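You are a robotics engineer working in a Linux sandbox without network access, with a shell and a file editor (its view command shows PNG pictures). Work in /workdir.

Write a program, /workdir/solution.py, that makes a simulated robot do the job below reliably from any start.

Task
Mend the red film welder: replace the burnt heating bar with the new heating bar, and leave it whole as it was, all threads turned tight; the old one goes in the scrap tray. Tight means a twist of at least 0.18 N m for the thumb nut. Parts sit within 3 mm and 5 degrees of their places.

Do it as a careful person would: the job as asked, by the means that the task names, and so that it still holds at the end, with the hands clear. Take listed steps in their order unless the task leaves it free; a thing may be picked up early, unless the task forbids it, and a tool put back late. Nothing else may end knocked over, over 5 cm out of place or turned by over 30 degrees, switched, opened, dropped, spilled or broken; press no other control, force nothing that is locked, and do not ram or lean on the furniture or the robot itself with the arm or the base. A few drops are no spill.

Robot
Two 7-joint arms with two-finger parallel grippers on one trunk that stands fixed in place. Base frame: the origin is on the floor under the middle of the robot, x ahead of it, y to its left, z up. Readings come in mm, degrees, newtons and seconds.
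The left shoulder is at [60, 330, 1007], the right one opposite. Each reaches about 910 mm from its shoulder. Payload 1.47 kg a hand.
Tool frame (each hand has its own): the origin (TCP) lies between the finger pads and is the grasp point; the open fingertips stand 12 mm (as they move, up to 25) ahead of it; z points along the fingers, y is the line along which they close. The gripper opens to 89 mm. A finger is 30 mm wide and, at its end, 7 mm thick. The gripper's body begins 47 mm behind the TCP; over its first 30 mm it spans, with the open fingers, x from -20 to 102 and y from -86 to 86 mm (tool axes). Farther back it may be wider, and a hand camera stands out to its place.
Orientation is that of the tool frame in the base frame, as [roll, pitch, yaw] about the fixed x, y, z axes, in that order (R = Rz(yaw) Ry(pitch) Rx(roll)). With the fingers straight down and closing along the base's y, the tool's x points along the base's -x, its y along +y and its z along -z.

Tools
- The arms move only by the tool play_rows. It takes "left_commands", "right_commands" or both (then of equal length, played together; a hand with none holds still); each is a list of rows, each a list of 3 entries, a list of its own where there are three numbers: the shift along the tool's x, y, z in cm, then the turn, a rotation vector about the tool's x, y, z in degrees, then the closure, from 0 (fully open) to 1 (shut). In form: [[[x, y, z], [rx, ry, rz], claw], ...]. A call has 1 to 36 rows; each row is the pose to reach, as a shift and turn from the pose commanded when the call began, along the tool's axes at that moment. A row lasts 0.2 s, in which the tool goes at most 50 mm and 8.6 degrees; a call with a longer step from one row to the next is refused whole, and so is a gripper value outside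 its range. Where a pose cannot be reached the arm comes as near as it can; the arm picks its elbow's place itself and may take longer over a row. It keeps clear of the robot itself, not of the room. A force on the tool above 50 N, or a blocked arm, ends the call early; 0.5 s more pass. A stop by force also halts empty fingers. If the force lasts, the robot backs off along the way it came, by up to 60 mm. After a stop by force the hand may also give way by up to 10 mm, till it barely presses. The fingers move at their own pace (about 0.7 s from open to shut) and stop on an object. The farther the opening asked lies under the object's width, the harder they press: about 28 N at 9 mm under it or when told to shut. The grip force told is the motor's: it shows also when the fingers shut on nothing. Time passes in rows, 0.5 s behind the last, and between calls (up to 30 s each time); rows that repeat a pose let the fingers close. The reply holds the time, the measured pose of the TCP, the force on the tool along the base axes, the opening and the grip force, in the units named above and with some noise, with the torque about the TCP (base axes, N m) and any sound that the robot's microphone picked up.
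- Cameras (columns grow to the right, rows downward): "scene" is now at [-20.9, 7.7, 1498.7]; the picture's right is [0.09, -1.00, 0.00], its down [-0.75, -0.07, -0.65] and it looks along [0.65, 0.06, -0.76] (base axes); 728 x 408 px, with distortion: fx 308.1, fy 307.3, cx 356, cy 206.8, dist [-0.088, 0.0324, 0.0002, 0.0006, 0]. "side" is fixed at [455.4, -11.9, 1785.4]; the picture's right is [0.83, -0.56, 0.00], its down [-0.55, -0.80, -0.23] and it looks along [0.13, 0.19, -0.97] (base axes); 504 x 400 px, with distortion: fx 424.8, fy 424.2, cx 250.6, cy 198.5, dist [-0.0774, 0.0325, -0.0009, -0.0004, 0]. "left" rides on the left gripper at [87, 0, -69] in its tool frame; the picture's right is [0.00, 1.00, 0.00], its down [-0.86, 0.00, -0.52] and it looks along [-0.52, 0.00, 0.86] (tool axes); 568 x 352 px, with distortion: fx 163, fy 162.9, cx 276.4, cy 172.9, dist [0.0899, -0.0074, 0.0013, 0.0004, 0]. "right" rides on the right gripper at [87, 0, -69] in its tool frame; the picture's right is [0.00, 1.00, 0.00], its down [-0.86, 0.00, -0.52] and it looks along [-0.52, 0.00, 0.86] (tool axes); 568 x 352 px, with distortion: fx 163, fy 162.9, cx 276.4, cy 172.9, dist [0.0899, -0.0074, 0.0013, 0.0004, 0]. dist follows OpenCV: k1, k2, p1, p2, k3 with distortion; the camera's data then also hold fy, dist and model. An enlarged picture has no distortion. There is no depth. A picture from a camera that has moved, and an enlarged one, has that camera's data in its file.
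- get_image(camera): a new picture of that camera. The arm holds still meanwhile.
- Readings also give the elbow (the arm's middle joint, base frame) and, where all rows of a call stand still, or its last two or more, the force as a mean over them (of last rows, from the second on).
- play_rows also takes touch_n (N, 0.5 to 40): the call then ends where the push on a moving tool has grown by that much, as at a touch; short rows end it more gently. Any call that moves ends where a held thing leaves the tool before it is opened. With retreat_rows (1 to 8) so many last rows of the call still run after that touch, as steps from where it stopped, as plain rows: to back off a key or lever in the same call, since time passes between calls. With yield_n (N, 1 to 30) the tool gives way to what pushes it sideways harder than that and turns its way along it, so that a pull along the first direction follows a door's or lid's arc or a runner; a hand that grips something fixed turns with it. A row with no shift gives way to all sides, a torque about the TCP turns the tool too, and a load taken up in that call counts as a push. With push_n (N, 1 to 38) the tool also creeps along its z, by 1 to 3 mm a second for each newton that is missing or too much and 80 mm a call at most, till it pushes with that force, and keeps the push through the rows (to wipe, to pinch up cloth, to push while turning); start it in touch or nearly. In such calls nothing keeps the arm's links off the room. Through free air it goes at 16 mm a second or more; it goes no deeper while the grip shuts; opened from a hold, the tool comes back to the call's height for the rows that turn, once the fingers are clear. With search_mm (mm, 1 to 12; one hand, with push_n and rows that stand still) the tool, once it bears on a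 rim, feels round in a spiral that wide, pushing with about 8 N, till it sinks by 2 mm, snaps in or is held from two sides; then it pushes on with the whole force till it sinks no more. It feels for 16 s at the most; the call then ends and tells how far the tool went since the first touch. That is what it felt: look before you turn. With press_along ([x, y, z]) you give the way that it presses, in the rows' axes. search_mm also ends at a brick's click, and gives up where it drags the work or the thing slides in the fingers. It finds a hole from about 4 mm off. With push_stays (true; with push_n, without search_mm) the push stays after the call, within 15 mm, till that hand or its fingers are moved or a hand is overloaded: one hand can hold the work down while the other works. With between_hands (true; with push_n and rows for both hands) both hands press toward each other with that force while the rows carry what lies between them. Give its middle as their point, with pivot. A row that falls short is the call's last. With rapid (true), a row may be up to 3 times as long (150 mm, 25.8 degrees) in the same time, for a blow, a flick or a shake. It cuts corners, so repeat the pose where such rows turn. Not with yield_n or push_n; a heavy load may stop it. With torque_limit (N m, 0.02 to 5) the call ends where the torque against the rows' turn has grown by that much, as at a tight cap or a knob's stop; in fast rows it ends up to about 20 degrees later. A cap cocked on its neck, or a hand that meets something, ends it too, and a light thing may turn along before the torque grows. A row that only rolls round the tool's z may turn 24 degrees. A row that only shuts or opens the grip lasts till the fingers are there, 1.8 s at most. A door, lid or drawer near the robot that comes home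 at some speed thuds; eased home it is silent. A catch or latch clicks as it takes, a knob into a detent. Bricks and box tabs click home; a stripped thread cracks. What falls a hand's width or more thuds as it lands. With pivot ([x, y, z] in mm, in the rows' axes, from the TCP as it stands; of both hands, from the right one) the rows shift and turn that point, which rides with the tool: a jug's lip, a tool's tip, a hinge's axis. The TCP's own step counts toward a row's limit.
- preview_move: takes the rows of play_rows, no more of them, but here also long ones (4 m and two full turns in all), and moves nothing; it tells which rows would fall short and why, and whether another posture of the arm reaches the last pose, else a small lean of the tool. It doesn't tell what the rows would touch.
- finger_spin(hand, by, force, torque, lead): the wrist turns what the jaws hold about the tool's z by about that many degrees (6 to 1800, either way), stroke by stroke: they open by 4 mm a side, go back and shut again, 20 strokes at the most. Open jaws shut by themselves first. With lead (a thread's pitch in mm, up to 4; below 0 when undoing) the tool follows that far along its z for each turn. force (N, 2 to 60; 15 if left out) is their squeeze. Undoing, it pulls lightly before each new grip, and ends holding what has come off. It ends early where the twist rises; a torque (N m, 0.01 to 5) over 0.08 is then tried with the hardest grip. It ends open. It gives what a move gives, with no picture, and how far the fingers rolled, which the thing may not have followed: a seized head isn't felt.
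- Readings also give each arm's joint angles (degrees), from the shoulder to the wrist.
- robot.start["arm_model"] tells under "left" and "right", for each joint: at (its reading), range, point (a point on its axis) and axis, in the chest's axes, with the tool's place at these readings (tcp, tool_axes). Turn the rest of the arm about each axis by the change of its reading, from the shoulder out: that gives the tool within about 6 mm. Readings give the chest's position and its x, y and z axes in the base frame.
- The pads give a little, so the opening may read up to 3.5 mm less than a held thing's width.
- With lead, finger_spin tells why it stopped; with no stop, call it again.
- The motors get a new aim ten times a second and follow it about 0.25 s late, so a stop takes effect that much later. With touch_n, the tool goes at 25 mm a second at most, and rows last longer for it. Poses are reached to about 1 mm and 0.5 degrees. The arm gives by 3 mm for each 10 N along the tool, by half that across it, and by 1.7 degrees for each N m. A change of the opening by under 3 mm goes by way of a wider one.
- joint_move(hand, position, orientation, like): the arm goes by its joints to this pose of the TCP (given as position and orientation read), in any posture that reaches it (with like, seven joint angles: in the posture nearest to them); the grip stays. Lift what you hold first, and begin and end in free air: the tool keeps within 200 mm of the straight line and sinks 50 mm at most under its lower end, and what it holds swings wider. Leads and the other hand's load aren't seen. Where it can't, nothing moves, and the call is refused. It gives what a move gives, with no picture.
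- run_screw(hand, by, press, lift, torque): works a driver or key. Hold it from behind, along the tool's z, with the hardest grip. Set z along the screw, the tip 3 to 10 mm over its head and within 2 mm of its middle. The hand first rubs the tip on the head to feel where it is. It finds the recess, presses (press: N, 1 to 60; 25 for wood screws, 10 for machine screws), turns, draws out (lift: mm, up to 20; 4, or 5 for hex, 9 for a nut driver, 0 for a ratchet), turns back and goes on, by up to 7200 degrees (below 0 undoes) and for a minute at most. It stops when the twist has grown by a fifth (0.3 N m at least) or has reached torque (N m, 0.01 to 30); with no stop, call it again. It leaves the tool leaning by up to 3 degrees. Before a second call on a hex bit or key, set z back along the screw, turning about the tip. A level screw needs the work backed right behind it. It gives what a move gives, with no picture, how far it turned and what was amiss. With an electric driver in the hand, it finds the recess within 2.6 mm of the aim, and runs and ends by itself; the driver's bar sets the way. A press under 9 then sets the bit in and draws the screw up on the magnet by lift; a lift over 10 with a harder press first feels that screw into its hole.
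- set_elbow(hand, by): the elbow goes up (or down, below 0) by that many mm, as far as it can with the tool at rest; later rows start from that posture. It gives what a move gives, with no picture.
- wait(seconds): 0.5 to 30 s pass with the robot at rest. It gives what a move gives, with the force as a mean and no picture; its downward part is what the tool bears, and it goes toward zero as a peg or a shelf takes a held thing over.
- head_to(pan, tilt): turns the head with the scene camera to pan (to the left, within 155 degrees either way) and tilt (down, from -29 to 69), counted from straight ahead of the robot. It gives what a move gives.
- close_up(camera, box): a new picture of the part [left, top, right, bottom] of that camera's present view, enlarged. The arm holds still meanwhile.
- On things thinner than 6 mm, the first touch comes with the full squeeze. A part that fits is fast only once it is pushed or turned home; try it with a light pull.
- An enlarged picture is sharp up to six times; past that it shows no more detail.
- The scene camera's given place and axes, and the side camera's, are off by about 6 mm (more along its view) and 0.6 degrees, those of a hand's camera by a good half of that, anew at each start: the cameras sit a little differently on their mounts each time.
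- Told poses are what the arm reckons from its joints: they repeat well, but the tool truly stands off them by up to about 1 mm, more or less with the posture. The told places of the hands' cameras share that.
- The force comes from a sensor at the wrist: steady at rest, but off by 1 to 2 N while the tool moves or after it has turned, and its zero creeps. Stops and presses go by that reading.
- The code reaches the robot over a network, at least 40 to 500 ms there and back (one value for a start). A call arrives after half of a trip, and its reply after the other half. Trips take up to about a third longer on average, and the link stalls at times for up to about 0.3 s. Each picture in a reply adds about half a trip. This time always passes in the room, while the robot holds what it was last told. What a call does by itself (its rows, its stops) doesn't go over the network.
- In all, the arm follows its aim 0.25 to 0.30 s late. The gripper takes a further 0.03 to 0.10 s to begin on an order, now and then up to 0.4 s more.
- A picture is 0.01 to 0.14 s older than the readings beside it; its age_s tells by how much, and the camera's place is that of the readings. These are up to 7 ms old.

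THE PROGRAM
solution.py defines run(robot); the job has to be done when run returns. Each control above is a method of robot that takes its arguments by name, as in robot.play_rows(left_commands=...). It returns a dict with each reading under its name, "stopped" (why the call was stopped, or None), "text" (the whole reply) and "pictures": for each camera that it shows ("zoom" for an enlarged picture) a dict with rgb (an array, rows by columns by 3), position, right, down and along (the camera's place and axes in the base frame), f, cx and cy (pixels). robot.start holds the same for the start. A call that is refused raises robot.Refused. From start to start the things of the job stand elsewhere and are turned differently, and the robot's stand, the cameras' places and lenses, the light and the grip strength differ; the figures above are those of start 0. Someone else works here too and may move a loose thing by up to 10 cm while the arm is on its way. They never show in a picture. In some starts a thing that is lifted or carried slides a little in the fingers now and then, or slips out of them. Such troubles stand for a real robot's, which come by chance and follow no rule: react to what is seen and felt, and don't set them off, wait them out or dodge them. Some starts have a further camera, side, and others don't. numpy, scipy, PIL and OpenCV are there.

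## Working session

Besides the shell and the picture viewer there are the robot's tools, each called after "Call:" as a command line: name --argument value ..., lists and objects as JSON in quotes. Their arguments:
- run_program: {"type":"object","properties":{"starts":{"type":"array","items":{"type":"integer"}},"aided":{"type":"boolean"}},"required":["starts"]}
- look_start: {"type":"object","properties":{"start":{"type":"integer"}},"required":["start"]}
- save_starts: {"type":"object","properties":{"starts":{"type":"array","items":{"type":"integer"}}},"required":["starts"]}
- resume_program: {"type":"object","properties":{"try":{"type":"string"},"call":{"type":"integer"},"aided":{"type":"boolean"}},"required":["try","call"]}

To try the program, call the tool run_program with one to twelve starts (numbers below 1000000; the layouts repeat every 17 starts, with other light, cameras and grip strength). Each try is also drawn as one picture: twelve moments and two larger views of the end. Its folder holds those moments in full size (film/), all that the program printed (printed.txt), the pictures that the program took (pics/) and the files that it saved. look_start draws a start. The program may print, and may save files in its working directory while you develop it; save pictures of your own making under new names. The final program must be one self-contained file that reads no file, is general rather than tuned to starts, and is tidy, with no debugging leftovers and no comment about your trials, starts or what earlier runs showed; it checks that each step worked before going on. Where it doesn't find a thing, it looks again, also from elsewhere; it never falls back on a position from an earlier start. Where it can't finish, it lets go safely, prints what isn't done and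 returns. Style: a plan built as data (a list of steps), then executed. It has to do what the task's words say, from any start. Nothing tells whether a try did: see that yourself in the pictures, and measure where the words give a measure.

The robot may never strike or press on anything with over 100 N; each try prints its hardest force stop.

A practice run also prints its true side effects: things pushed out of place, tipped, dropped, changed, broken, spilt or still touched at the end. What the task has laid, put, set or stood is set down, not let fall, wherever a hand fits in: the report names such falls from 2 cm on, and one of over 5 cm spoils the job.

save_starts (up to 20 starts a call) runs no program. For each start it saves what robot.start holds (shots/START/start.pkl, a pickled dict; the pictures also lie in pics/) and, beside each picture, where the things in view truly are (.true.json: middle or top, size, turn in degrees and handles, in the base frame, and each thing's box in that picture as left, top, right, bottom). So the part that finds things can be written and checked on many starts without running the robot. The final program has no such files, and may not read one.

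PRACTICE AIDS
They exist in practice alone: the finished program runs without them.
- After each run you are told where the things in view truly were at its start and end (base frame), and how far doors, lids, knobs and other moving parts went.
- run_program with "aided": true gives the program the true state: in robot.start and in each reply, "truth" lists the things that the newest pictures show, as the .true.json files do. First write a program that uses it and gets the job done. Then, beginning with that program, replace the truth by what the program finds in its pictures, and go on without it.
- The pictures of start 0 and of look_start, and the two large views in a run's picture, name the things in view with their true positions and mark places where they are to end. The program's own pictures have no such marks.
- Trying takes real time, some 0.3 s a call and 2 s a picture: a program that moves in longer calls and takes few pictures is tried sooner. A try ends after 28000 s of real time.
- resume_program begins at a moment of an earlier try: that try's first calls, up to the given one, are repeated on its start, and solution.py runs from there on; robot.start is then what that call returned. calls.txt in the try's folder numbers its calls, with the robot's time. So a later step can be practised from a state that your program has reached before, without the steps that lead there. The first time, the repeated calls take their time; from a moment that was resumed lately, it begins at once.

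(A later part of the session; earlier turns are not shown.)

```bash
cd /workdir; cat dev/p0_head.py dev/p1_hand.py
```

```text
"""Mend the film welder: take off nuts and cover, swap the heating bar, put everything back.

Units are mm, degrees and newtons, in the robot's base frame. A tool pose is the array
[x, y, z, heading, lean, roll]: at lean = roll = 0 the fingers point straight down and the hand's
camera stands out toward the heading. Lean turns the tool about the line along which it closes.
"""
import itertools
import math
from dataclasses import dataclass, replace

import cv2
import numpy as np
from scipy import ndimage, optimize, sparse
from scipy.sparse import csgraph
from scipy.spatial.transform import Rotation

UP = np.array([0.0, 0.0, 1.0])
FLAT = np.array([1.0, 1.0, 0.0])


class Trouble(Exception):
    """A step did not work out."""


# ---------------------------------------------------------------- geometry

def unit(angle):
    return np.array([math.cos(math.radians(angle)), math.sin(math.radians(angle)), 0.0])


def bearing(vector):
    return math.degrees(math.atan2(vector[1], vector[0]))


def wrap(angle, period=360.0):
    return (angle + period / 2) % period - period / 2


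def flat_distance(a, b):
    return math.hypot(a[0] - b[0], a[1] - b[1])


def yaw_matrix(angle):
    return np.column_stack([unit(angle), unit(angle + 90), UP])


def axes_of(poses):
    """The tool's axes (as columns) at one pose or at many."""
    angles = np.asarray(poses)[..., 3:6]
    return Rotation.from_euler('ZYX', angles * [1, -1, 1] + [0, 0, 180], degrees=True).as_matrix()


def pose_from(position, axes, near_heading):
    """The pose for a position and axes, or the poses for many."""
    heading, lean, roll = Rotation.from_matrix(axes).as_euler('ZYX', degrees=True).T
    angles = np.stack([near_heading + wrap(heading - near_heading), -lean, wrap(roll - 180)], axis=-1)
    return np.concatenate([position, angles], axis=-1)


def pose_with(point_in_tool, place, heading, lean=0.0, roll=0.0):
    """The pose of this orientation that brings a point of the tool to a place."""
    pose = np.array([0.0, 0.0, 0.0, heading, lean, roll])
    pose[:3] = place - axes_of(pose) @ point_in_tool
    return pose


def raised(pose, by):
    return pose + np.array([0, 0, by, 0, 0, 0])


def at_height(pose, z):
    return raised(pose, z - pose[2])


def between(start, end, step, turn):
    """Poses on the line from start (left out) to end, at most step mm and turn degrees apart."""
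    change = end - start
    count = max(1, math.ceil(max(np.linalg.norm(change[:3]) / step, np.linalg.norm(change[3:]) / turn) - 1e-6))
    return [start + change * k / count for k in range(1, count + 1)]


@dataclass
class Fit:
    """Where a thing is, and how well the picture agreed (support) on how much of it (seen)."""
    position: np.ndarray
    axes: np.ndarray
    support: float = 0.0
    seen: float = 0.0

    @property
    def yaw(self):
        return bearing(self.axes[:, 0])

    @property
    def tilt(self):
        return math.degrees(math.acos(min(1.0, abs(self.axes[2, 2]))))

    def place(self, points):
        return self.position + np.asarray(points, float) @ self.axes.T

    def local(self, points):
        return (points - self.position) @ self.axes

    def moved(self, by):
        """Shifted along (mm) and turned about (degrees) its own axes."""
        return Fit(self.place(by[:3]), self.axes @ Rotation.from_rotvec(by[3:], degrees=True).as_matrix())

    def on(self, frame):
        return Fit(frame.place(self.position), frame.axes @ self.axes)

    def within(self, frame):
        return Fit(frame.local(self.position), frame.axes.T @ self.axes)


ORIGIN = Fit(np.zeros(3), np.eye(3))


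def level(place, yaw, z=0.0):
    return Fit(np.array([place[0], place[1], z], float), yaw_matrix(yaw))


def frame_of(pose):
    return Fit(pose[:3], axes_of(pose))


@dataclass
class Box:
    centre: np.ndarray
    axes: np.ndarray
    half: np.ndarray

    def on(self, frame):
        """This box, which is given in a frame, in the base frame."""
        return Box(frame.place(self.centre), frame.axes @ self.axes, self.half)

    @property
    def top(self):
        return self.centre[2] + np.abs(self.axes[2]) @ self.half

    def corners(self, scale=1.0):
        return self.centre + (np.array(list(itertools.product((-scale, scale), repeat=3))) * self.half) @ self.axes.T

    def distance(self, points):
        outside = np.abs((points - self.centre) @ self.axes) - self.half
        return np.linalg.norm(np.maximum(outside, 0), axis=-1) + np.minimum(outside.max(axis=-1), 0)


def block(length, width, bottom, top, x=0.0, y=0.0):
    return Box(np.array([x, y, (bottom + top) / 2]), np.eye(3), np.array([length, width, top - bottom]) / 2)


# ---------------------------------------------------------------- the arms

FULL_GAP = 89.0
TIP = 25.0
FINGER_HALF_WIDTH = 15.0
NO_LOAD = np.zeros((0, 4))
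ROWS_PER_CALL = 36
WRIST_TURN = 140.0
FAR = 60.0


def closure(gap):
    return float(np.clip(1 - gap / FULL_GAP, 0, 1))


class Hand:
    """One arm: its readings, its reach, its bulk and its moves."""

    def __init__(self, robot, name):
        self.robot, self.name = robot, name
        self.side = 1 if name == 'left' else -1
        self._measure_links(robot.start)
        turned = self.side * robot.start[name + '_joint angles'][6]
        self.pose = np.array([0, 0, 0, turned + self.azimuth(robot.start[name + '_position']), 0, 0])
        self.read(robot.start)
        self.aim = self.pose.copy()
        self.opening = 0.0 if self.grip > 5 else self.gap
        self.rest = np.array([300.0, 480.0 * self.side, 1060.0, -90.0 * self.side, 0.0, 0.0])
        self.held, self.hold = None, None
        self.lens = robot.get_image(camera=name)['pictures'][name]
        self.eye = Fit(np.array(self.lens['position']), View(self.lens).axes).within(self.frame)
        self.camera_fix, self.calibrated = np.zeros(6), False

    def _measure_links(self, start):
        model = start['arm_model'][self.name]
        points, tool_z = np.array(model['point']), np.array(model['tool_axes'][2])
        self.shoulder = np.array(start['chest position']) + points[1] @ np.array(start['chest axes'])
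        self.upper_arm = np.linalg.norm(points[3] - points[1])
        self.forearm = np.linalg.norm(points[5] - points[3])
        wrist = points[5] - np.array(model['tcp'])
        self.wrist_back = -wrist @ tool_z
        self.wrist_aside = np.linalg.norm(wrist + self.wrist_back * tool_z)

    def azimuth(self, places):
        out = np.asarray(places)[..., :2] - self.shoulder[:2]
        return np.degrees(np.arctan2(out[..., 1], out[..., 0]))

    def read(self, reply):
        name = self.name
        axes = Rotation.from_euler('xyz', reply[name + '_orientation'], degrees=True).as_matrix()
        self.pose = pose_from(reply[name + '_position'], axes, self.pose[3])
        self.force = np.array(reply.get(name + '_mean force', reply[name + '_contact_force']), float)
        self.torque = np.array(reply[name + '_ft_torque'])
        self.gap, self.grip = reply[name + '_finger_gap'], reply[name + '_grip_force']
        self.joints = np.array(reply[name + '_joint angles'])
        self.reply = reply

    @property
    def frame(self):
        return frame_of(self.pose)

    @property
    def load(self):
        return self.held.balls(self.hold) if self.held else NO_LOAD

    def poses_for(self, hold, fits):
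        """The poses that bring a thing, which lies at hold in the tool's frame, to each of the fits."""
        axes = np.array([fit.axes for fit in fits]) @ hold.axes.T
        positions = np.array([fit.position for fit in fits]) - axes @ hold.position
        return pose_from(positions, axes, self.azimuth(positions))

    # The hand's camera.

    def view_from(self, frame):
        """The geometry of a picture taken with the tool in this frame."""
        eye = self.eye.on(frame)
        return View({**self.lens, 'position': eye.position, **dict(zip(('right', 'down', 'along'), eye.axes.T))})

    def mask(self, view, frame, gap, load=True):
        for piece in hand_hulls(gap):
            view.hide(frame.place(piece))
        if load and self.held:
            view.hide(self.held.box.on(self.hold.on(frame)).corners(1.08))
        return view

    def look(self, points=None, at_load=False):
        """A picture; with points, a close-up of them. The arm creeps after a move, so its pose is taken anew."""
        if points is None:
            picture = self.robot.get_image(camera=self.name)['pictures'][self.name]
        else:
            box = self.view_from(self.frame).box_round(points)
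            picture = self.robot.close_up(camera=self.name, box=box)['pictures']['zoom']
        view = View(picture, self.camera_fix)
        frame = ORIGIN.within(self.eye).on(Fit(view.told_position, view.told_axes))
        self.pose = pose_from(frame.position, frame.axes, self.pose[3])
        return self.mask(view, frame, self.gap, not at_load)

    def sees(self, poses, points, gap):
        """At which of the poses the camera has all the points in view, past the fingers and their load."""
        view = self.mask(self.view_from(ORIGIN), ORIGIN, gap)
        view.free = cv2.erode(view.free, np.ones((9, 9)))
        pixels = view.project(np.einsum('nmi,nij->nmj', points - poses[:, None, :3], axes_of(poses)))
        inside = np.all(np.abs(pixels - view.middle) < view.middle * [0.75, 0.85], axis=-1)
        return np.all(inside & view.shows(pixels), axis=1)

    # What the arm can reach and what room it takes.

    def wrists(self, poses):
        along = axes_of(poses)[:, :, 2]
        flange = poses[:, :3] - self.wrist_back * along
        inward = self.shoulder - flange
        inward -= along * np.sum(inward * along, axis=1, keepdims=True)
        return flange + self.wrist_aside * inward / np.linalg.norm(inward, axis=1, keepdims=True)

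    def spare_reach(self, poses):
        """How many mm are left to the stretched arm; below 0 where a pose is out of range."""
        poses = np.atleast_2d(poses)
        spare = self.upper_arm + self.forearm - np.linalg.norm(self.wrists(poses) - self.shoulder, axis=1)
        out = np.linalg.norm(poses[:, :2] - self.shoulder[:2], axis=1)
        cramped = (np.abs(poses[:, 3] - self.azimuth(poses)) > WRIST_TURN) | (out < 240) | (poses[:, 0] < 200)
        return np.where(cramped, -100.0, spare)

    @staticmethod
    def finger_balls(gap):
        y = gap / 2
        return np.array([(x, s * (y + out), z, radius) for s in (-1, 1) for x, out, z, radius in (
            (-10, 4, TIP - 5, 5), (0, 4, TIP - 5, 5), (10, 4, TIP - 5, 5), (-8, 8, 4, 9), (8, 8, 4, 9),
            (0, 14, -18, 17), (0, 28, -45, 18))])

    BODY_BALLS = np.array([(0, -32, -72, 30), (0, 32, -72, 30), (0, 0, -72, 28), (0, -22, -110, 42),
                           (0, 22, -110, 42), (0, 0, -160, 48), (0, 0, -205, 52), (0, 0, -250, 56),
                           (87, 0, -72, 24), (65, 0, -112, 18)], float)

    def balls(self, poses, gap, load):
        """Centres (pose, ball, xyz) and radii of balls that stand for hand, load, wrist and forearm."""
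        local = np.vstack([self.finger_balls(gap), self.BODY_BALLS, load])
        centres = poses[:, None, :3] + np.einsum('nij,mj->nmi', axes_of(poses), local[:, :3])
        wrists = self.wrists(poses)
        inward = self.shoulder - wrists
        span = np.linalg.norm(inward, axis=1, keepdims=True)
        cosine = np.clip((self.forearm ** 2 + span ** 2 - self.upper_arm ** 2) / (2 * self.forearm * span), -1, 1)
        to_elbow = cosine * inward / span + 0.7 * np.sqrt(1 - cosine ** 2) * UP
        arm = wrists[:, None] + np.array([0, 80, 160])[:, None] * to_elbow[:, None]
        return np.concatenate([centres, arm], axis=1), np.append(local[:, 3], [55, 58, 68])

    def clearance(self, poses, boxes, gap=None, load=None):
        poses = np.atleast_2d(poses)
        centres, radii = self.balls(poses, self.gap if gap is None else gap, self.load if load is None else load)
        room = np.full(len(poses), FAR)
        for box in boxes:
            low = (centres[..., 2] - radii).min(axis=0, initial=np.inf) < box.top + FAR
            if low.any():
                room = np.minimum(room, (box.distance(centres[:, low]) - radii[low]).min(axis=1))
        return room

    # Moves.

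    def rows(self, poses, gaps):
        start = axes_of(self.aim)
        turns = Rotation.from_matrix(start.T @ axes_of(poses)).as_rotvec(degrees=True)
        shifts = (np.array(poses)[:, :3] - self.aim[:3]) @ start / 10
        return [[shift.tolist(), turn.tolist(), closure(gap)] for shift, turn, gap in zip(shifts, turns, gaps)]

    def took(self, reply, poses, gaps):
        """Take in the reply to some rows, and keep track of the pose that is now commanded."""
        path = np.array([self.aim] + list(poses))
        turned = self.side * reply[self.name + '_joint angles'][6] + self.azimuth(reply[self.name + '_position'])
        self.pose[3] = np.clip(turned, path[:, 3].min(), path[:, 3].max()) if reply['stopped'] else path[-1, 3]
        self.read(reply)
        self.opening = gaps[-1]
        error = np.abs(self.pose - path[-1])
        self.aim = self.pose.copy() if reply['stopped'] or error.max() > 4 else path[-1].copy()
        return reply['stopped']

    def play(self, poses, gaps=None, **options):
        """Run through the poses, one a row. Returns why the move was stopped, if it was."""
        gaps = [self.opening] * len(poses) if gaps is None else gaps
        for first in range(0, len(poses), ROWS_PER_CALL):
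            part = poses[first:first + ROWS_PER_CALL], gaps[first:first + ROWS_PER_CALL]
            reply = self.robot.play_rows(**{self.name + '_commands': self.rows(*part)}, **options)
            if self.took(reply, *part):
                return reply['stopped']
        return None

    def move(self, *waypoints, gap=None, step=45.0, turn=8.3, rest=0, **options):
        poses, last = [], self.aim
        for waypoint in waypoints:
            poses += between(last, waypoint, step, turn)
            last = waypoint
        poses += [last] * rest
        return self.play(poses, [self.opening if gap is None else gap] * len(poses), **options)

    def set_gap(self, gap, rest=1):
        return self.move(self.aim, gap=gap, rest=rest)

    def settle(self, target, point=(0, 0, TIP), within=0.45):
        """In free air: correct the aim until a point of the tool stands where it would at the target."""
        for _ in range(4):
            error = FLAT * (frame_of(target).place(point) - self.frame.place(point))
            if np.linalg.norm(error) < within:
                break
            self.move(self.aim + 0.7 * np.append(error, np.zeros(3)), rest=1)

    def route(self, goal, boxes, height, gap):
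        """Waypoints to the goal: straight, or else at the travel height and round whatever stands up that high."""
        def free(start, end):
            poses = np.array([start] + between(start, end, 12, 6))
            spare, clear = self.spare_reach(poses), self.clearance(poses, boxes, gap)
            return spare.min() >= min(4, spare[0] - 1, spare[-1] - 1) and clear.min() >= min(22, clear[0] - 2, clear[-1] - 2)

        if free(self.aim, goal):
            return [goal]
        first, last = (at_height(pose, max(pose[2], height)) for pose in (self.aim, goal))
        way, rest = [first], [last] if free(first, last) else self.detour(first, last, boxes, gap)
        while rest:
            farthest = next((k for k in range(len(rest) - 1, 0, -1) if free(way[-1], rest[k])), 0)
            way, rest = way + [rest[farthest]], rest[farthest + 1:]
        way = [self.aim] + way + [goal]
        return [end for start, end in zip(way, way[1:]) if np.abs(end - start).max() > 0.01]

    def detour(self, first, last, boxes, gap):
        """The cheapest chain of poses through a lattice that is laid beside the straight line."""
        line, count = np.array([first] + between(first, last, 20, 10)), 22
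        aside = np.moveaxis(np.mgrid[-count:count + 1, -count:count + 1], 0, -1) * 22.0
        lattice = line[:, None, None] + np.pad(aside, ((0, 0), (0, 0), (0, 4)))
        poses, cells = lattice.reshape(-1, 6), np.arange(lattice[..., 0].size).reshape(lattice.shape[:3])
        start, end = cells[0, count, count], cells[-1, count, count]
        spare, room = self.spare_reach(poses), np.zeros(len(poses))
        usable = spare >= min(4, spare[start], spare[end])
        room[usable] = self.clearance(poses[usable], [box for box in boxes if box.top > first[2] - 150], gap)
        usable &= room >= min(12, room[start], room[end])
        padded = np.pad(cells, 1, mode='edge')
        nearby = np.lib.stride_tricks.sliding_window_view(padded, (3, 3, 3)).reshape(-1, 27)
        froms, tos = np.nonzero(usable[:, None] & usable[nearby])
        froms, tos = np.unique(np.column_stack([froms, nearby[froms, tos]]), axis=0).T
        costs = (np.linalg.norm(poses[tos] - poses[froms], axis=1) + 1) * (1 + np.maximum(0, 45 - room[tos]) / 6)
        graph = sparse.csr_matrix((costs, (froms, tos)), shape=(len(poses), len(poses)))
        came_from, chain = csgraph.dijkstra(graph, indices=start, return_predecessors=True)[1], [end]
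        while came_from[chain[0]] != start:
            if came_from[chain[0]] < 0:
                raise Trouble(f'the {self.name} hand has no free way')
            chain.insert(0, came_from[chain[0]])
        return list(poses[chain])
```

```bash
cd /workdir; cat dev/p2_vision.py
```

```text
# ---------------------------------------------------------------- pictures

def tip_depth(gap):
    """How far the fingertips stand ahead of the TCP: they swing on links of 54 mm."""
    return TIP - 54 + math.sqrt(54 ** 2 - (gap / 2 - 9) ** 2)


def hand_hulls(gap):
    """Corner points (tool frame) of the convex pieces of the hand that its own camera sees."""
    tip, y = tip_depth(gap), gap / 2
    pieces = [[(x, s * 55, z) for x in (-22, 22) for s in (-1, 1) for z in (-45, -70)]]
    for s in (-1, 1):
        pieces.append([(x, s * (y + out), tip + z) for x in (-16, 16) for out, z in ((0, 0.5), (8, 0.5), (9, -20), (0, -42))])
        pieces.append([(x, s * (y + out), tip + z) for x in (-14, 14) for out, z in ((4, -16), (16, -16), (28, -36), (4, -45))])
        pieces.append([(x, s * out, z) for x in (-14, 14)
                       for out, z in ((y + 6, tip - 40), (y + 28, tip - 34), (y + 46, -56), (30, -70), (12, -50))])
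    return [np.array(piece, float) for piece in pieces]


class View:
    """A picture with its camera's geometry, corrected by a fix (mm and degrees, in the camera's axes)."""

    def __init__(self, picture, fix=np.zeros(6)):
        self.picture, self.rgb = picture, picture['rgb']
        self.focal = np.array([picture['f'], picture.get('fy', picture['f'])])
        self.middle = np.array([picture['cx'], picture['cy']])
        self.distortion = np.array(picture.get('dist', np.zeros(5)), float)
        self.told_position = np.array(picture['position'], float)
        self.told_axes = np.column_stack([picture['right'], picture['down'], picture['along']])
        self.position, self.axes = self.corrected(fix)
        self.free = np.ones(self.rgb.shape[:2], np.uint8)
        self._tones = None

    def hide(self, corners):
        """Leave out what lies behind a convex thing."""
        local = (corners - self.position) @ self.axes
        pixels = self.pixels(local[:, :2] / np.maximum(local[:, 2:], 5))
        cv2.fillConvexPoly(self.free, cv2.convexHull(np.clip(pixels, -2e4, 2e4).astype(np.int32)), 0)

    def keep(self, corners):
        """Leave out all but a convex thing."""
        free, self.free = self.free, np.ones_like(self.free)
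        self.hide(corners)
        self.free = free * (1 - self.free)

    def box_round(self, points):
        """The part of the picture that holds the points, for a close-up."""
        size = np.array(self.rgb.shape[1::-1])
        pixels = np.clip(self.project(points), 0, size)
        low, high = pixels.min(axis=0), pixels.max(axis=0)
        half = size / 2 * np.clip(((high - low + 4) / size).max(), 1 / 6, 1)
        middle = np.clip((low + high) / 2, half, size - half)
        return [int(value) for value in np.round([*(middle - half), *(middle + half)])]

    def corrected(self, fix):
        return (self.told_position + self.told_axes @ fix[:3],
                self.told_axes @ Rotation.from_rotvec(fix[3:], degrees=True).as_matrix())

    @property
    def tones(self):
        """The picture on a scale on which an edge counts about alike in light and in shade."""
        if self._tones is None:
            self._tones = np.log(cv2.GaussianBlur(self.rgb.astype(np.float32), (0, 0), 0.8) + 40)
        return self._tones

    def pixels(self, slopes):
        x, y = slopes[..., 0], slopes[..., 1]
        k1, k2, p1, p2, k3 = self.distortion
        r2 = np.minimum(x * x + y * y, 6.0)
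        radial = 1 + r2 * (k1 + r2 * (k2 + r2 * k3))
        bent = np.stack([x * radial + 2 * p1 * x * y + p2 * (r2 + 2 * x * x),
                         y * radial + p1 * (r2 + 2 * y * y) + 2 * p2 * x * y], axis=-1)
        return bent * self.focal + self.middle

    def project(self, points, fix=None):
        position, axes = (self.position, self.axes) if fix is None else self.corrected(fix)
        local = (points - position) @ axes
        return np.where(local[..., 2:] > 5, self.pixels(local[..., :2] / np.maximum(local[..., 2:], 5)), -1e4)

    def sample(self, image, pixels):
        pixels = np.asarray(pixels, np.float32)
        grid = pixels if pixels.ndim == 3 else pixels[None]
        values = cv2.remap(image, grid[..., 0], grid[..., 1], cv2.INTER_LINEAR)
        return values if pixels.ndim == 3 else values[0]

    def shows(self, pixels):
        return self.sample(self.free * np.uint8(255), pixels) == 255

    def scale_at(self, point):
        """Pixels for each mm, square to the line of sight."""
        return self.focal[0] / max(20.0, (point - self.position) @ self.axes[:, 2])


class Map:
    """A view redrawn as seen from straight above a level plane (or square to any plane)."""

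    def __init__(self, view, centre, half_size, grain, axes=np.eye(3)):
        self.centre, self.grain, self.axes = centre, grain, axes
        count = np.ceil(np.broadcast_to(half_size, 2) / grain).astype(int)
        self.origin = centre - axes[:, :2] @ (count * grain)
        cells = np.stack(np.meshgrid(np.arange(2 * count[0] + 1), np.arange(2 * count[1] + 1)), axis=-1)
        self.points = self.place(cells)
        pixels = view.project(self.points)
        blur = 0.4 * grain * view.scale_at(centre)
        self.tones = view.sample(cv2.GaussianBlur(view.tones, (0, 0), blur) if blur > 0.6 else view.tones, pixels)
        self.rgb = np.exp(self.tones) - 40
        self.valid = ndimage.binary_erosion(view.shows(pixels), iterations=2, border_value=1)

    def place(self, cells):
        return self.origin + (np.asarray(cells) * self.grain) @ self.axes[:, :2].T

    def near(self, within):
        return np.linalg.norm(self.points - self.centre, axis=-1) <= within

    def mean(self, values, where):
        where = where & self.valid
        return values[where].sum() / max(where.sum(), 1)

    def standing_out(self, colour, size):
        """How much more of a colour (a mix of the tones) each cell has than is usual within so many mm."""
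        tone = self.tones @ np.array(colour, np.float32)
        tone = np.where(self.valid, tone - np.median(tone[self.valid]), 0)
        usual = cv2.medianBlur(np.clip(128 + 100 * tone, 0, 255).astype(np.uint8), int(size / self.grain) | 1)
        return tone - (usual - 128.0) / 100

    def edge_maps(self, spread, full):
        """For each of BINS directions: how surely an edge square to it runs near each cell (0 to 1)."""
        dx, dy = (cv2.Sobel(self.tones, cv2.CV_32F, *order, scale=1 / 8) for order in ((1, 0), (0, 1)))
        xx, yy, xy = (dx * dx).sum(-1), (dy * dy).sum(-1), (dx * dy).sum(-1)
        direction = 0.5 * np.arctan2(2 * xy, xx - yy)
        power = np.hypot(xx - yy, 2 * xy)
        strength = power / (power + full ** 2) * self.valid
        maps = [strength * np.cos(direction - math.pi * k / BINS) ** 8 for k in range(BINS)]
        return [cv2.GaussianBlur(m.astype(np.float32), (0, 0), spread) for m in maps]


BINS = 12


@dataclass
class Outline:
    """Points on a thing's edges in its own frame, with the edges' directions and weights."""
    points: np.ndarray
    tangents: np.ndarray
    weights: np.ndarray

    def __add__(self, other):
        return Outline(np.vstack([self.points, other.points]), np.vstack([self.tangents, other.tangents]),
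                       np.append(self.weights, other.weights))

    @property
    def radius(self):
        return np.linalg.norm(self.points, axis=1).max()

    def on(self, frame):
        return Outline(frame.place(self.points), self.tangents @ frame.axes.T, self.weights)

    def only(self, chosen):
        return Outline(self.points[chosen], self.tangents[chosen], self.weights[chosen])

    def flattened(self, eye):
        """As it looks from the eye, drawn on its plane z = 0."""
        here, ahead = (eye + (points - eye) * eye[2] / (eye[2] - points[:, 2:])
                       for points in (self.points, self.points + self.tangents))
        return Outline(here, ahead - here, self.weights)


def ring(radius, count, weight=1.0):
    angles = np.arange(count) * 360 / count
    return Outline(np.array([radius * unit(a) for a in angles]),
                   np.array([unit(a + 90) for a in angles]), np.full(count, weight))


def polyline(corners, spacing, weight=1.0):
    corners = np.array([(x, y, 0.0) for x, y in corners])
    points, tangents = [], []
    for a, b in zip(corners, corners[1:]):
        length = np.linalg.norm(b - a)
        count = max(2, round(length / spacing))
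        points += [a + (b - a) * (k + 1) / (count + 1) for k in range(count)]
        tangents += [(b - a) / length] * count
    return Outline(np.array(points), np.array(tangents), np.full(len(points), weight))


def rectangle(length, width, spacing, weight=1.0):
    return polyline(np.array([(1, 1), (-1, 1), (-1, -1), (1, -1), (1, 1)]) * [length / 2, width / 2], spacing, weight)


def match_outline(chart, outline, angles, within, spread, full, count, apart):
    """The best places of a flat outline within so many mm of a map's middle."""
    edges = chart.edge_maps(spread, full)
    pad = int(outline.radius / chart.grain) + 2
    edges = [np.pad(edge, pad) for edge in edges]
    rows, columns = chart.valid.shape
    best, best_angle = np.zeros((rows, columns), np.float32), np.zeros((rows, columns), np.float32)
    for angle in angles:
        turn = yaw_matrix(angle)
        offsets = np.round(outline.points @ turn.T / chart.grain).astype(int) + pad
        bins = [round((bearing(t) + 90) * BINS / 180) % BINS for t in outline.tangents @ turn.T]
        total = np.zeros((rows, columns), np.float32)
        for (x, y, _), k, weight in zip(offsets, bins, outline.weights / outline.weights.sum()):
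            total += np.float32(weight) * edges[k][y:y + rows, x:x + columns]
        best_angle[total > best] = angle
        best = np.maximum(best, total)
    best *= chart.near(within)
    found = []
    for _ in range(count):
        row, column = np.unravel_index(best.argmax(), best.shape)
        found.append(Fit(chart.place([column, row]), chart.axes @ yaw_matrix(best_angle[row, column]), best[row, column]))
        cv2.circle(best, (int(column), int(row)), int(apart / chart.grain), 0, -1)
    return found


def find_edges(view, outline, fit, reach):
    """For each visible point of the outline, the strongest edge within reach (mm) across it."""
    points = fit.place(outline.points)
    pixels = view.project(points)
    along = view.project(points + 0.2 * outline.tangents @ fit.axes.T) - pixels
    along /= np.maximum(np.linalg.norm(along, axis=1, keepdims=True), 1e-9)
    across = along[:, ::-1] * [1, -1]
    scales = np.array([view.scale_at(point) for point in points])
    steps = np.linspace(-1, 1, 41)[None] * np.maximum(reach * scales, 1.8)[:, None]
    line = pixels[:, None] + steps[..., None] * across[:, None]
    rise = 0.0
    for aside in (-1.5, 0.0, 1.5):
        shifted = line + aside * along[:, None]
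        rise = rise + (view.sample(view.tones, shifted + 0.7 * across[:, None])
                       - view.sample(view.tones, shifted - 0.7 * across[:, None])) / 3
    strength = np.linalg.norm(rise, axis=-1)
    liked = strength * np.exp(-0.8 * np.linspace(-1, 1, 41) ** 2)
    peaks = (strength[:, 1:-1] >= strength[:, :-2]) & (strength[:, 1:-1] >= strength[:, 2:])
    best = np.argmax(liked[:, 1:-1] * peaks, axis=1) + 1
    index = np.arange(len(points))
    inside = view.shows(line[:, 0]) | view.shows(line[:, -1])
    inside &= view.shows(pixels) & (pixels.min(axis=1) > 4) & ((view.rgb.shape[1::-1] - pixels).min(axis=1) > 5)
    power = strength[index, best] * peaks[index, best - 1]
    return line[index, best], across, scales, inside * power ** 2 / (power ** 2 + 0.04 ** 2), inside


def fit_outline(views, outline, fit, freedom, reaches=(1.5, 0.8, 0.5)):
    """Move an outline onto the edges in the views.

    freedom: how far it may be expected to be off, along (mm) and about (degrees) its own axes.
    """
    freedom, change = np.maximum(freedom, 1e-3), np.zeros(6)

    def misses(by):
        points = fit.moved(by).place(outline.points)
        return np.concatenate([((view.project(points) - edge[0]) * edge[1]).sum(axis=1) / edge[2]
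                               for view, edge in zip(views, edges)])

    for reach in reaches:
        edges = [find_edges(view, outline, fit.moved(change), reach) for view in views]
        sure = np.concatenate([edge[3] for edge in edges])
        weights = np.tile(outline.weights, len(views))
        noise = np.concatenate([np.maximum(0.3 * reach, 0.35 / edge[2]) for edge in edges])
        miss = misses(change)
        slopes = np.column_stack([(misses(change + 0.01 * e) - miss) / 0.01 for e in np.eye(6)])
        step = np.zeros(6)
        for _ in range(8):
            trust = sure * weights / noise ** 2 / (1 + ((miss + slopes @ step) / noise) ** 2) ** 2
            step = -np.linalg.solve(slopes.T @ (slopes * trust[:, None]) + np.diag(freedom ** -2.0),
                                    slopes.T @ (trust * miss) + change / freedom ** 2)
        change = change + step
    result = fit.moved(change)
    inside = np.concatenate([edge[4] for edge in edges])
    agree = sure * (np.abs(misses(change)) < 1.5 * noise)
    result.support = float((agree * weights).sum() / max((inside * weights).sum(), 1e-6))
    result.seen = float(outline.weights @ np.any([edge[4] for edge in edges], axis=0) / outline.weights.sum())
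    return result


@dataclass
class Mark:
    """A small round feature with the edges near it, by which a thing is located closely."""
    outline: Outline
    radius: float
    turns: tuple = (0,)

    def edges(self, eye):
        """The edges that show from the eye."""
        return self.outline

    def find(self, view, guess, within):
        grain, eye = max(0.3, within / 50, 0.8 / view.scale_at(guess.position)), guess.local(view.position)
        edges = self.edges(eye)
        flat = edges.flattened(eye)
        chart = Map(view, guess.position, within + flat.radius + 2, grain, guess.axes)
        fits = [fit_outline([view], edges, place.moved([0, 0, 0, 0, 0, turn]), np.array([4, 4, 3, 0, 0, 10]))
                for place in match_outline(chart, flat, (0,), within, 1.3, 0.03, 4, 2) + [guess] for turn in self.turns]
        return max(fits, key=lambda fit: fit.support * min(fit.seen, 0.7))

    def rim(self, place, more=0.0):
        return np.array([place + (self.radius + more) * unit(angle) for angle in range(0, 360, 60)])


@dataclass
class Stud(Mark):
    """The top of a bare stud. The outline is that of the ground it stands in, which may be firm or loose."""
    thread: float = 0.0
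    firm: bool = True
    covers: tuple = ()

    def edges(self, eye, ground=True):
        toward, slope = unit(bearing(eye)), math.hypot(*eye[:2]) / eye[2]
        aside, rim = np.cross(UP, toward), ring(self.radius, 24)
        sides = np.array([side * self.radius * aside - UP * depth for side in (-1, 1)
                          for depth in np.linspace(2, self.thread, min(8, int(self.thread * slope)))]).reshape(-1, 3)
        edges = (ring(self.radius - 1, 20) + rim.on(level((0, 0), 0, -1.2)).only(rim.points @ toward < 0.1 + 3 * (slope < 0.5))
                 + ring(self.radius, 24, 2.0).on(level((0, 0), 0, -self.thread)).only(rim.points @ toward > 0)
                 + Outline(sides, np.tile(UP, (len(sides), 1)), np.ones(len(sides))))
        if not ground:
            return edges
        points = self.outline.points
        rays = points + np.linspace(0.005, 0.3, 60)[:, None, None] * (eye - points)
        stud = (np.linalg.norm(rays[..., :2], axis=-1) < self.radius + 0.5) & (rays[..., 2] < 0)
        return edges + self.outline.only(~np.any([stud] + [box.distance(rays) < 0.8 for box in self.covers], axis=(0, 1)))

    def find(self, view, guess, within):
        rough = super().find(view, guess, within)
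        edges = self.edges(guess.local(view.position), self.firm)
        fit = fit_outline([view], edges, rough, np.array([0.6, 0.6, 0.6 * self.firm, 0, 0, self.firm]), (0.8, 0.5, 0.4))
        return Fit(fit.position, fit.axes, rough.support, rough.seen)


def ray_miss(view, point, sighted, fix=None):
    """How far (mm, right and down in the picture) a point lies beside the line of sight to another."""
    return (view.project(point, fix) - view.project(sighted)) / view.scale_at(sighted)


def fit_sightings(sightings, guess, freedom):
    """Move a frame so that its points lie where they were seen; sightings are (point, view, place found)."""
    def misses(by):
        return np.concatenate([ray_miss(view, guess.moved(by).place(point), place) for point, view, place in sightings])

    scale = np.maximum(freedom, 1e-3)
    best = optimize.least_squares(lambda x: np.append(misses(x * scale) / 0.2, x), np.zeros(6)).x * scale
    return guess.moved(best), np.abs(misses(best)).max()


def solve_camera(sightings, guess):
    """A camera's correction and a level frame that agree with the sightings, and how far each then misses."""
    scale = np.array([3, 3, 3, 0.4, 0.4, 0.4, 30, 30, 0.7, 10])

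    def misses(x):
        frame = level(guess.position + x[6:9], guess.yaw + x[9], guess.position[2] + x[8])
        return np.array([ray_miss(view, frame.place(point), place, x[:6]) for point, view, place in sightings])

    x = optimize.least_squares(lambda x: np.append(misses(x * scale) / 0.15, x), np.zeros(10)).x
    x = optimize.least_squares(lambda x: np.append(np.arcsinh(misses(x * scale) / 0.15), x), x).x * scale
    return x[:6], level(guess.position + x[6:9], guess.yaw + x[9], guess.position[2]), np.linalg.norm(misses(x), axis=1)


def tints(rgb):
    """How much redder than green, and greener than blue, colours are; alike in light and shade."""
    tones = np.log(np.maximum(rgb, 0) + 8.0)
    return tones[..., 0] - tones[..., 1], tones[..., 1] - tones[..., 2]


def ramp(values, low, high):
    return np.clip((values - low) / (high - low), 0, 1)


def redness(rgb):
    red, yellow = tints(rgb)
    return ramp(red, 0.42, 0.7) * ramp(red - yellow, -0.25, 0.05)


def yellowness(rgb):
    red, yellow = tints(rgb)
    return ramp(yellow - red, 0.55, 0.95)


def warmth(rgb):
    return ramp(tints(rgb)[0], -0.15, 0.2)


def match_patch(chart, shade, size, angles, margin, within, pair=0.0):
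    """Where a rectangle (or a pair side by side) on a map has most of a shade and its margin least."""
    layers = np.dstack([shade * chart.valid, chart.valid]).astype(np.float32)
    middle = (np.array(shade.shape[::-1]) - 1) / 2
    near = chart.near(within)
    inner, outer = (tuple(2 * round(side / chart.grain / 2) + 1 for side in np.add(size, more)) for more in (0, 2 * margin))
    best = Fit(chart.centre, np.eye(3))
    for angle in angles:
        turn = cv2.getRotationMatrix2D(tuple(middle), float(angle), 1.0)
        turned = cv2.warpAffine(layers, turn, shade.shape[::-1])
        inside, whole = (cv2.boxFilter(turned, -1, box, normalize=False, borderType=cv2.BORDER_CONSTANT)
                         for box in (inner, outer))
        around, area = whole - inside, np.prod(inner)
        score = (inside[..., 0] / (0.7 * inside[..., 1] + 0.3 * area)
                 - around[..., 0] / (0.7 * around[..., 1] + 0.3 * (np.prod(outer) - area)))
        score = near * np.minimum(*(np.roll(score, side * round(pair / 2 / chart.grain), axis=0) for side in (-1, 1)))
        row, column = np.unravel_index(score.argmax(), score.shape)
        if score[row, column] > best.support:
            place = chart.place(cv2.invertAffineTransform(turn) @ [column, row, 1])
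            best = Fit(place, yaw_matrix(angle), float(score[row, column]))
    return best


def draw_boxes(view, boxes, values):
    image = np.zeros(view.free.shape, np.uint8)
    for box, value in zip(boxes, values):
        pixels = view.project(box.corners())
        if np.abs(pixels).max() < 5000:
            cv2.fillConvexPoly(image, cv2.convexHull(np.round(pixels * 16).astype(np.int32)), value, cv2.LINE_AA, 4)
    return image


def fit_shape(view, shade, shape, covers, start):
    """Slide and turn a shape of boxes on its plane until it has the shade wherever the covers leave it bare."""
    gain = ((2 * shade - 1) * view.free).astype(np.float32)

    def drawn(by):
        fit = Fit(start.position + [by[0], by[1], 0], yaw_matrix(start.yaw + by[2]))
        return fit, draw_boxes(view, [box.on(fit) for box in shape + covers], [255] * len(shape) + [0] * len(covers))

    change = np.zeros(3)
    for size in (1.0, 0.3):
        simplex = change + size * np.vstack([np.zeros(3), np.diag([20.0, 20.0, 5.0])])
        change = optimize.minimize(lambda by: -float(np.vdot(drawn(by)[1], gain)), change, method='Nelder-Mead',
                                   options=dict(initial_simplex=simplex, xatol=0.3, fatol=np.inf, maxfev=150)).x
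    fit, image = drawn(change)
    visible = image * view.free / 255
    fit.support = float((visible * shade).sum() / (visible.sum() + 30))
    fit.seen = float(view.shows(view.project(np.vstack([box.on(fit).corners(0.7) for box in shape]))).mean())
    return fit
```

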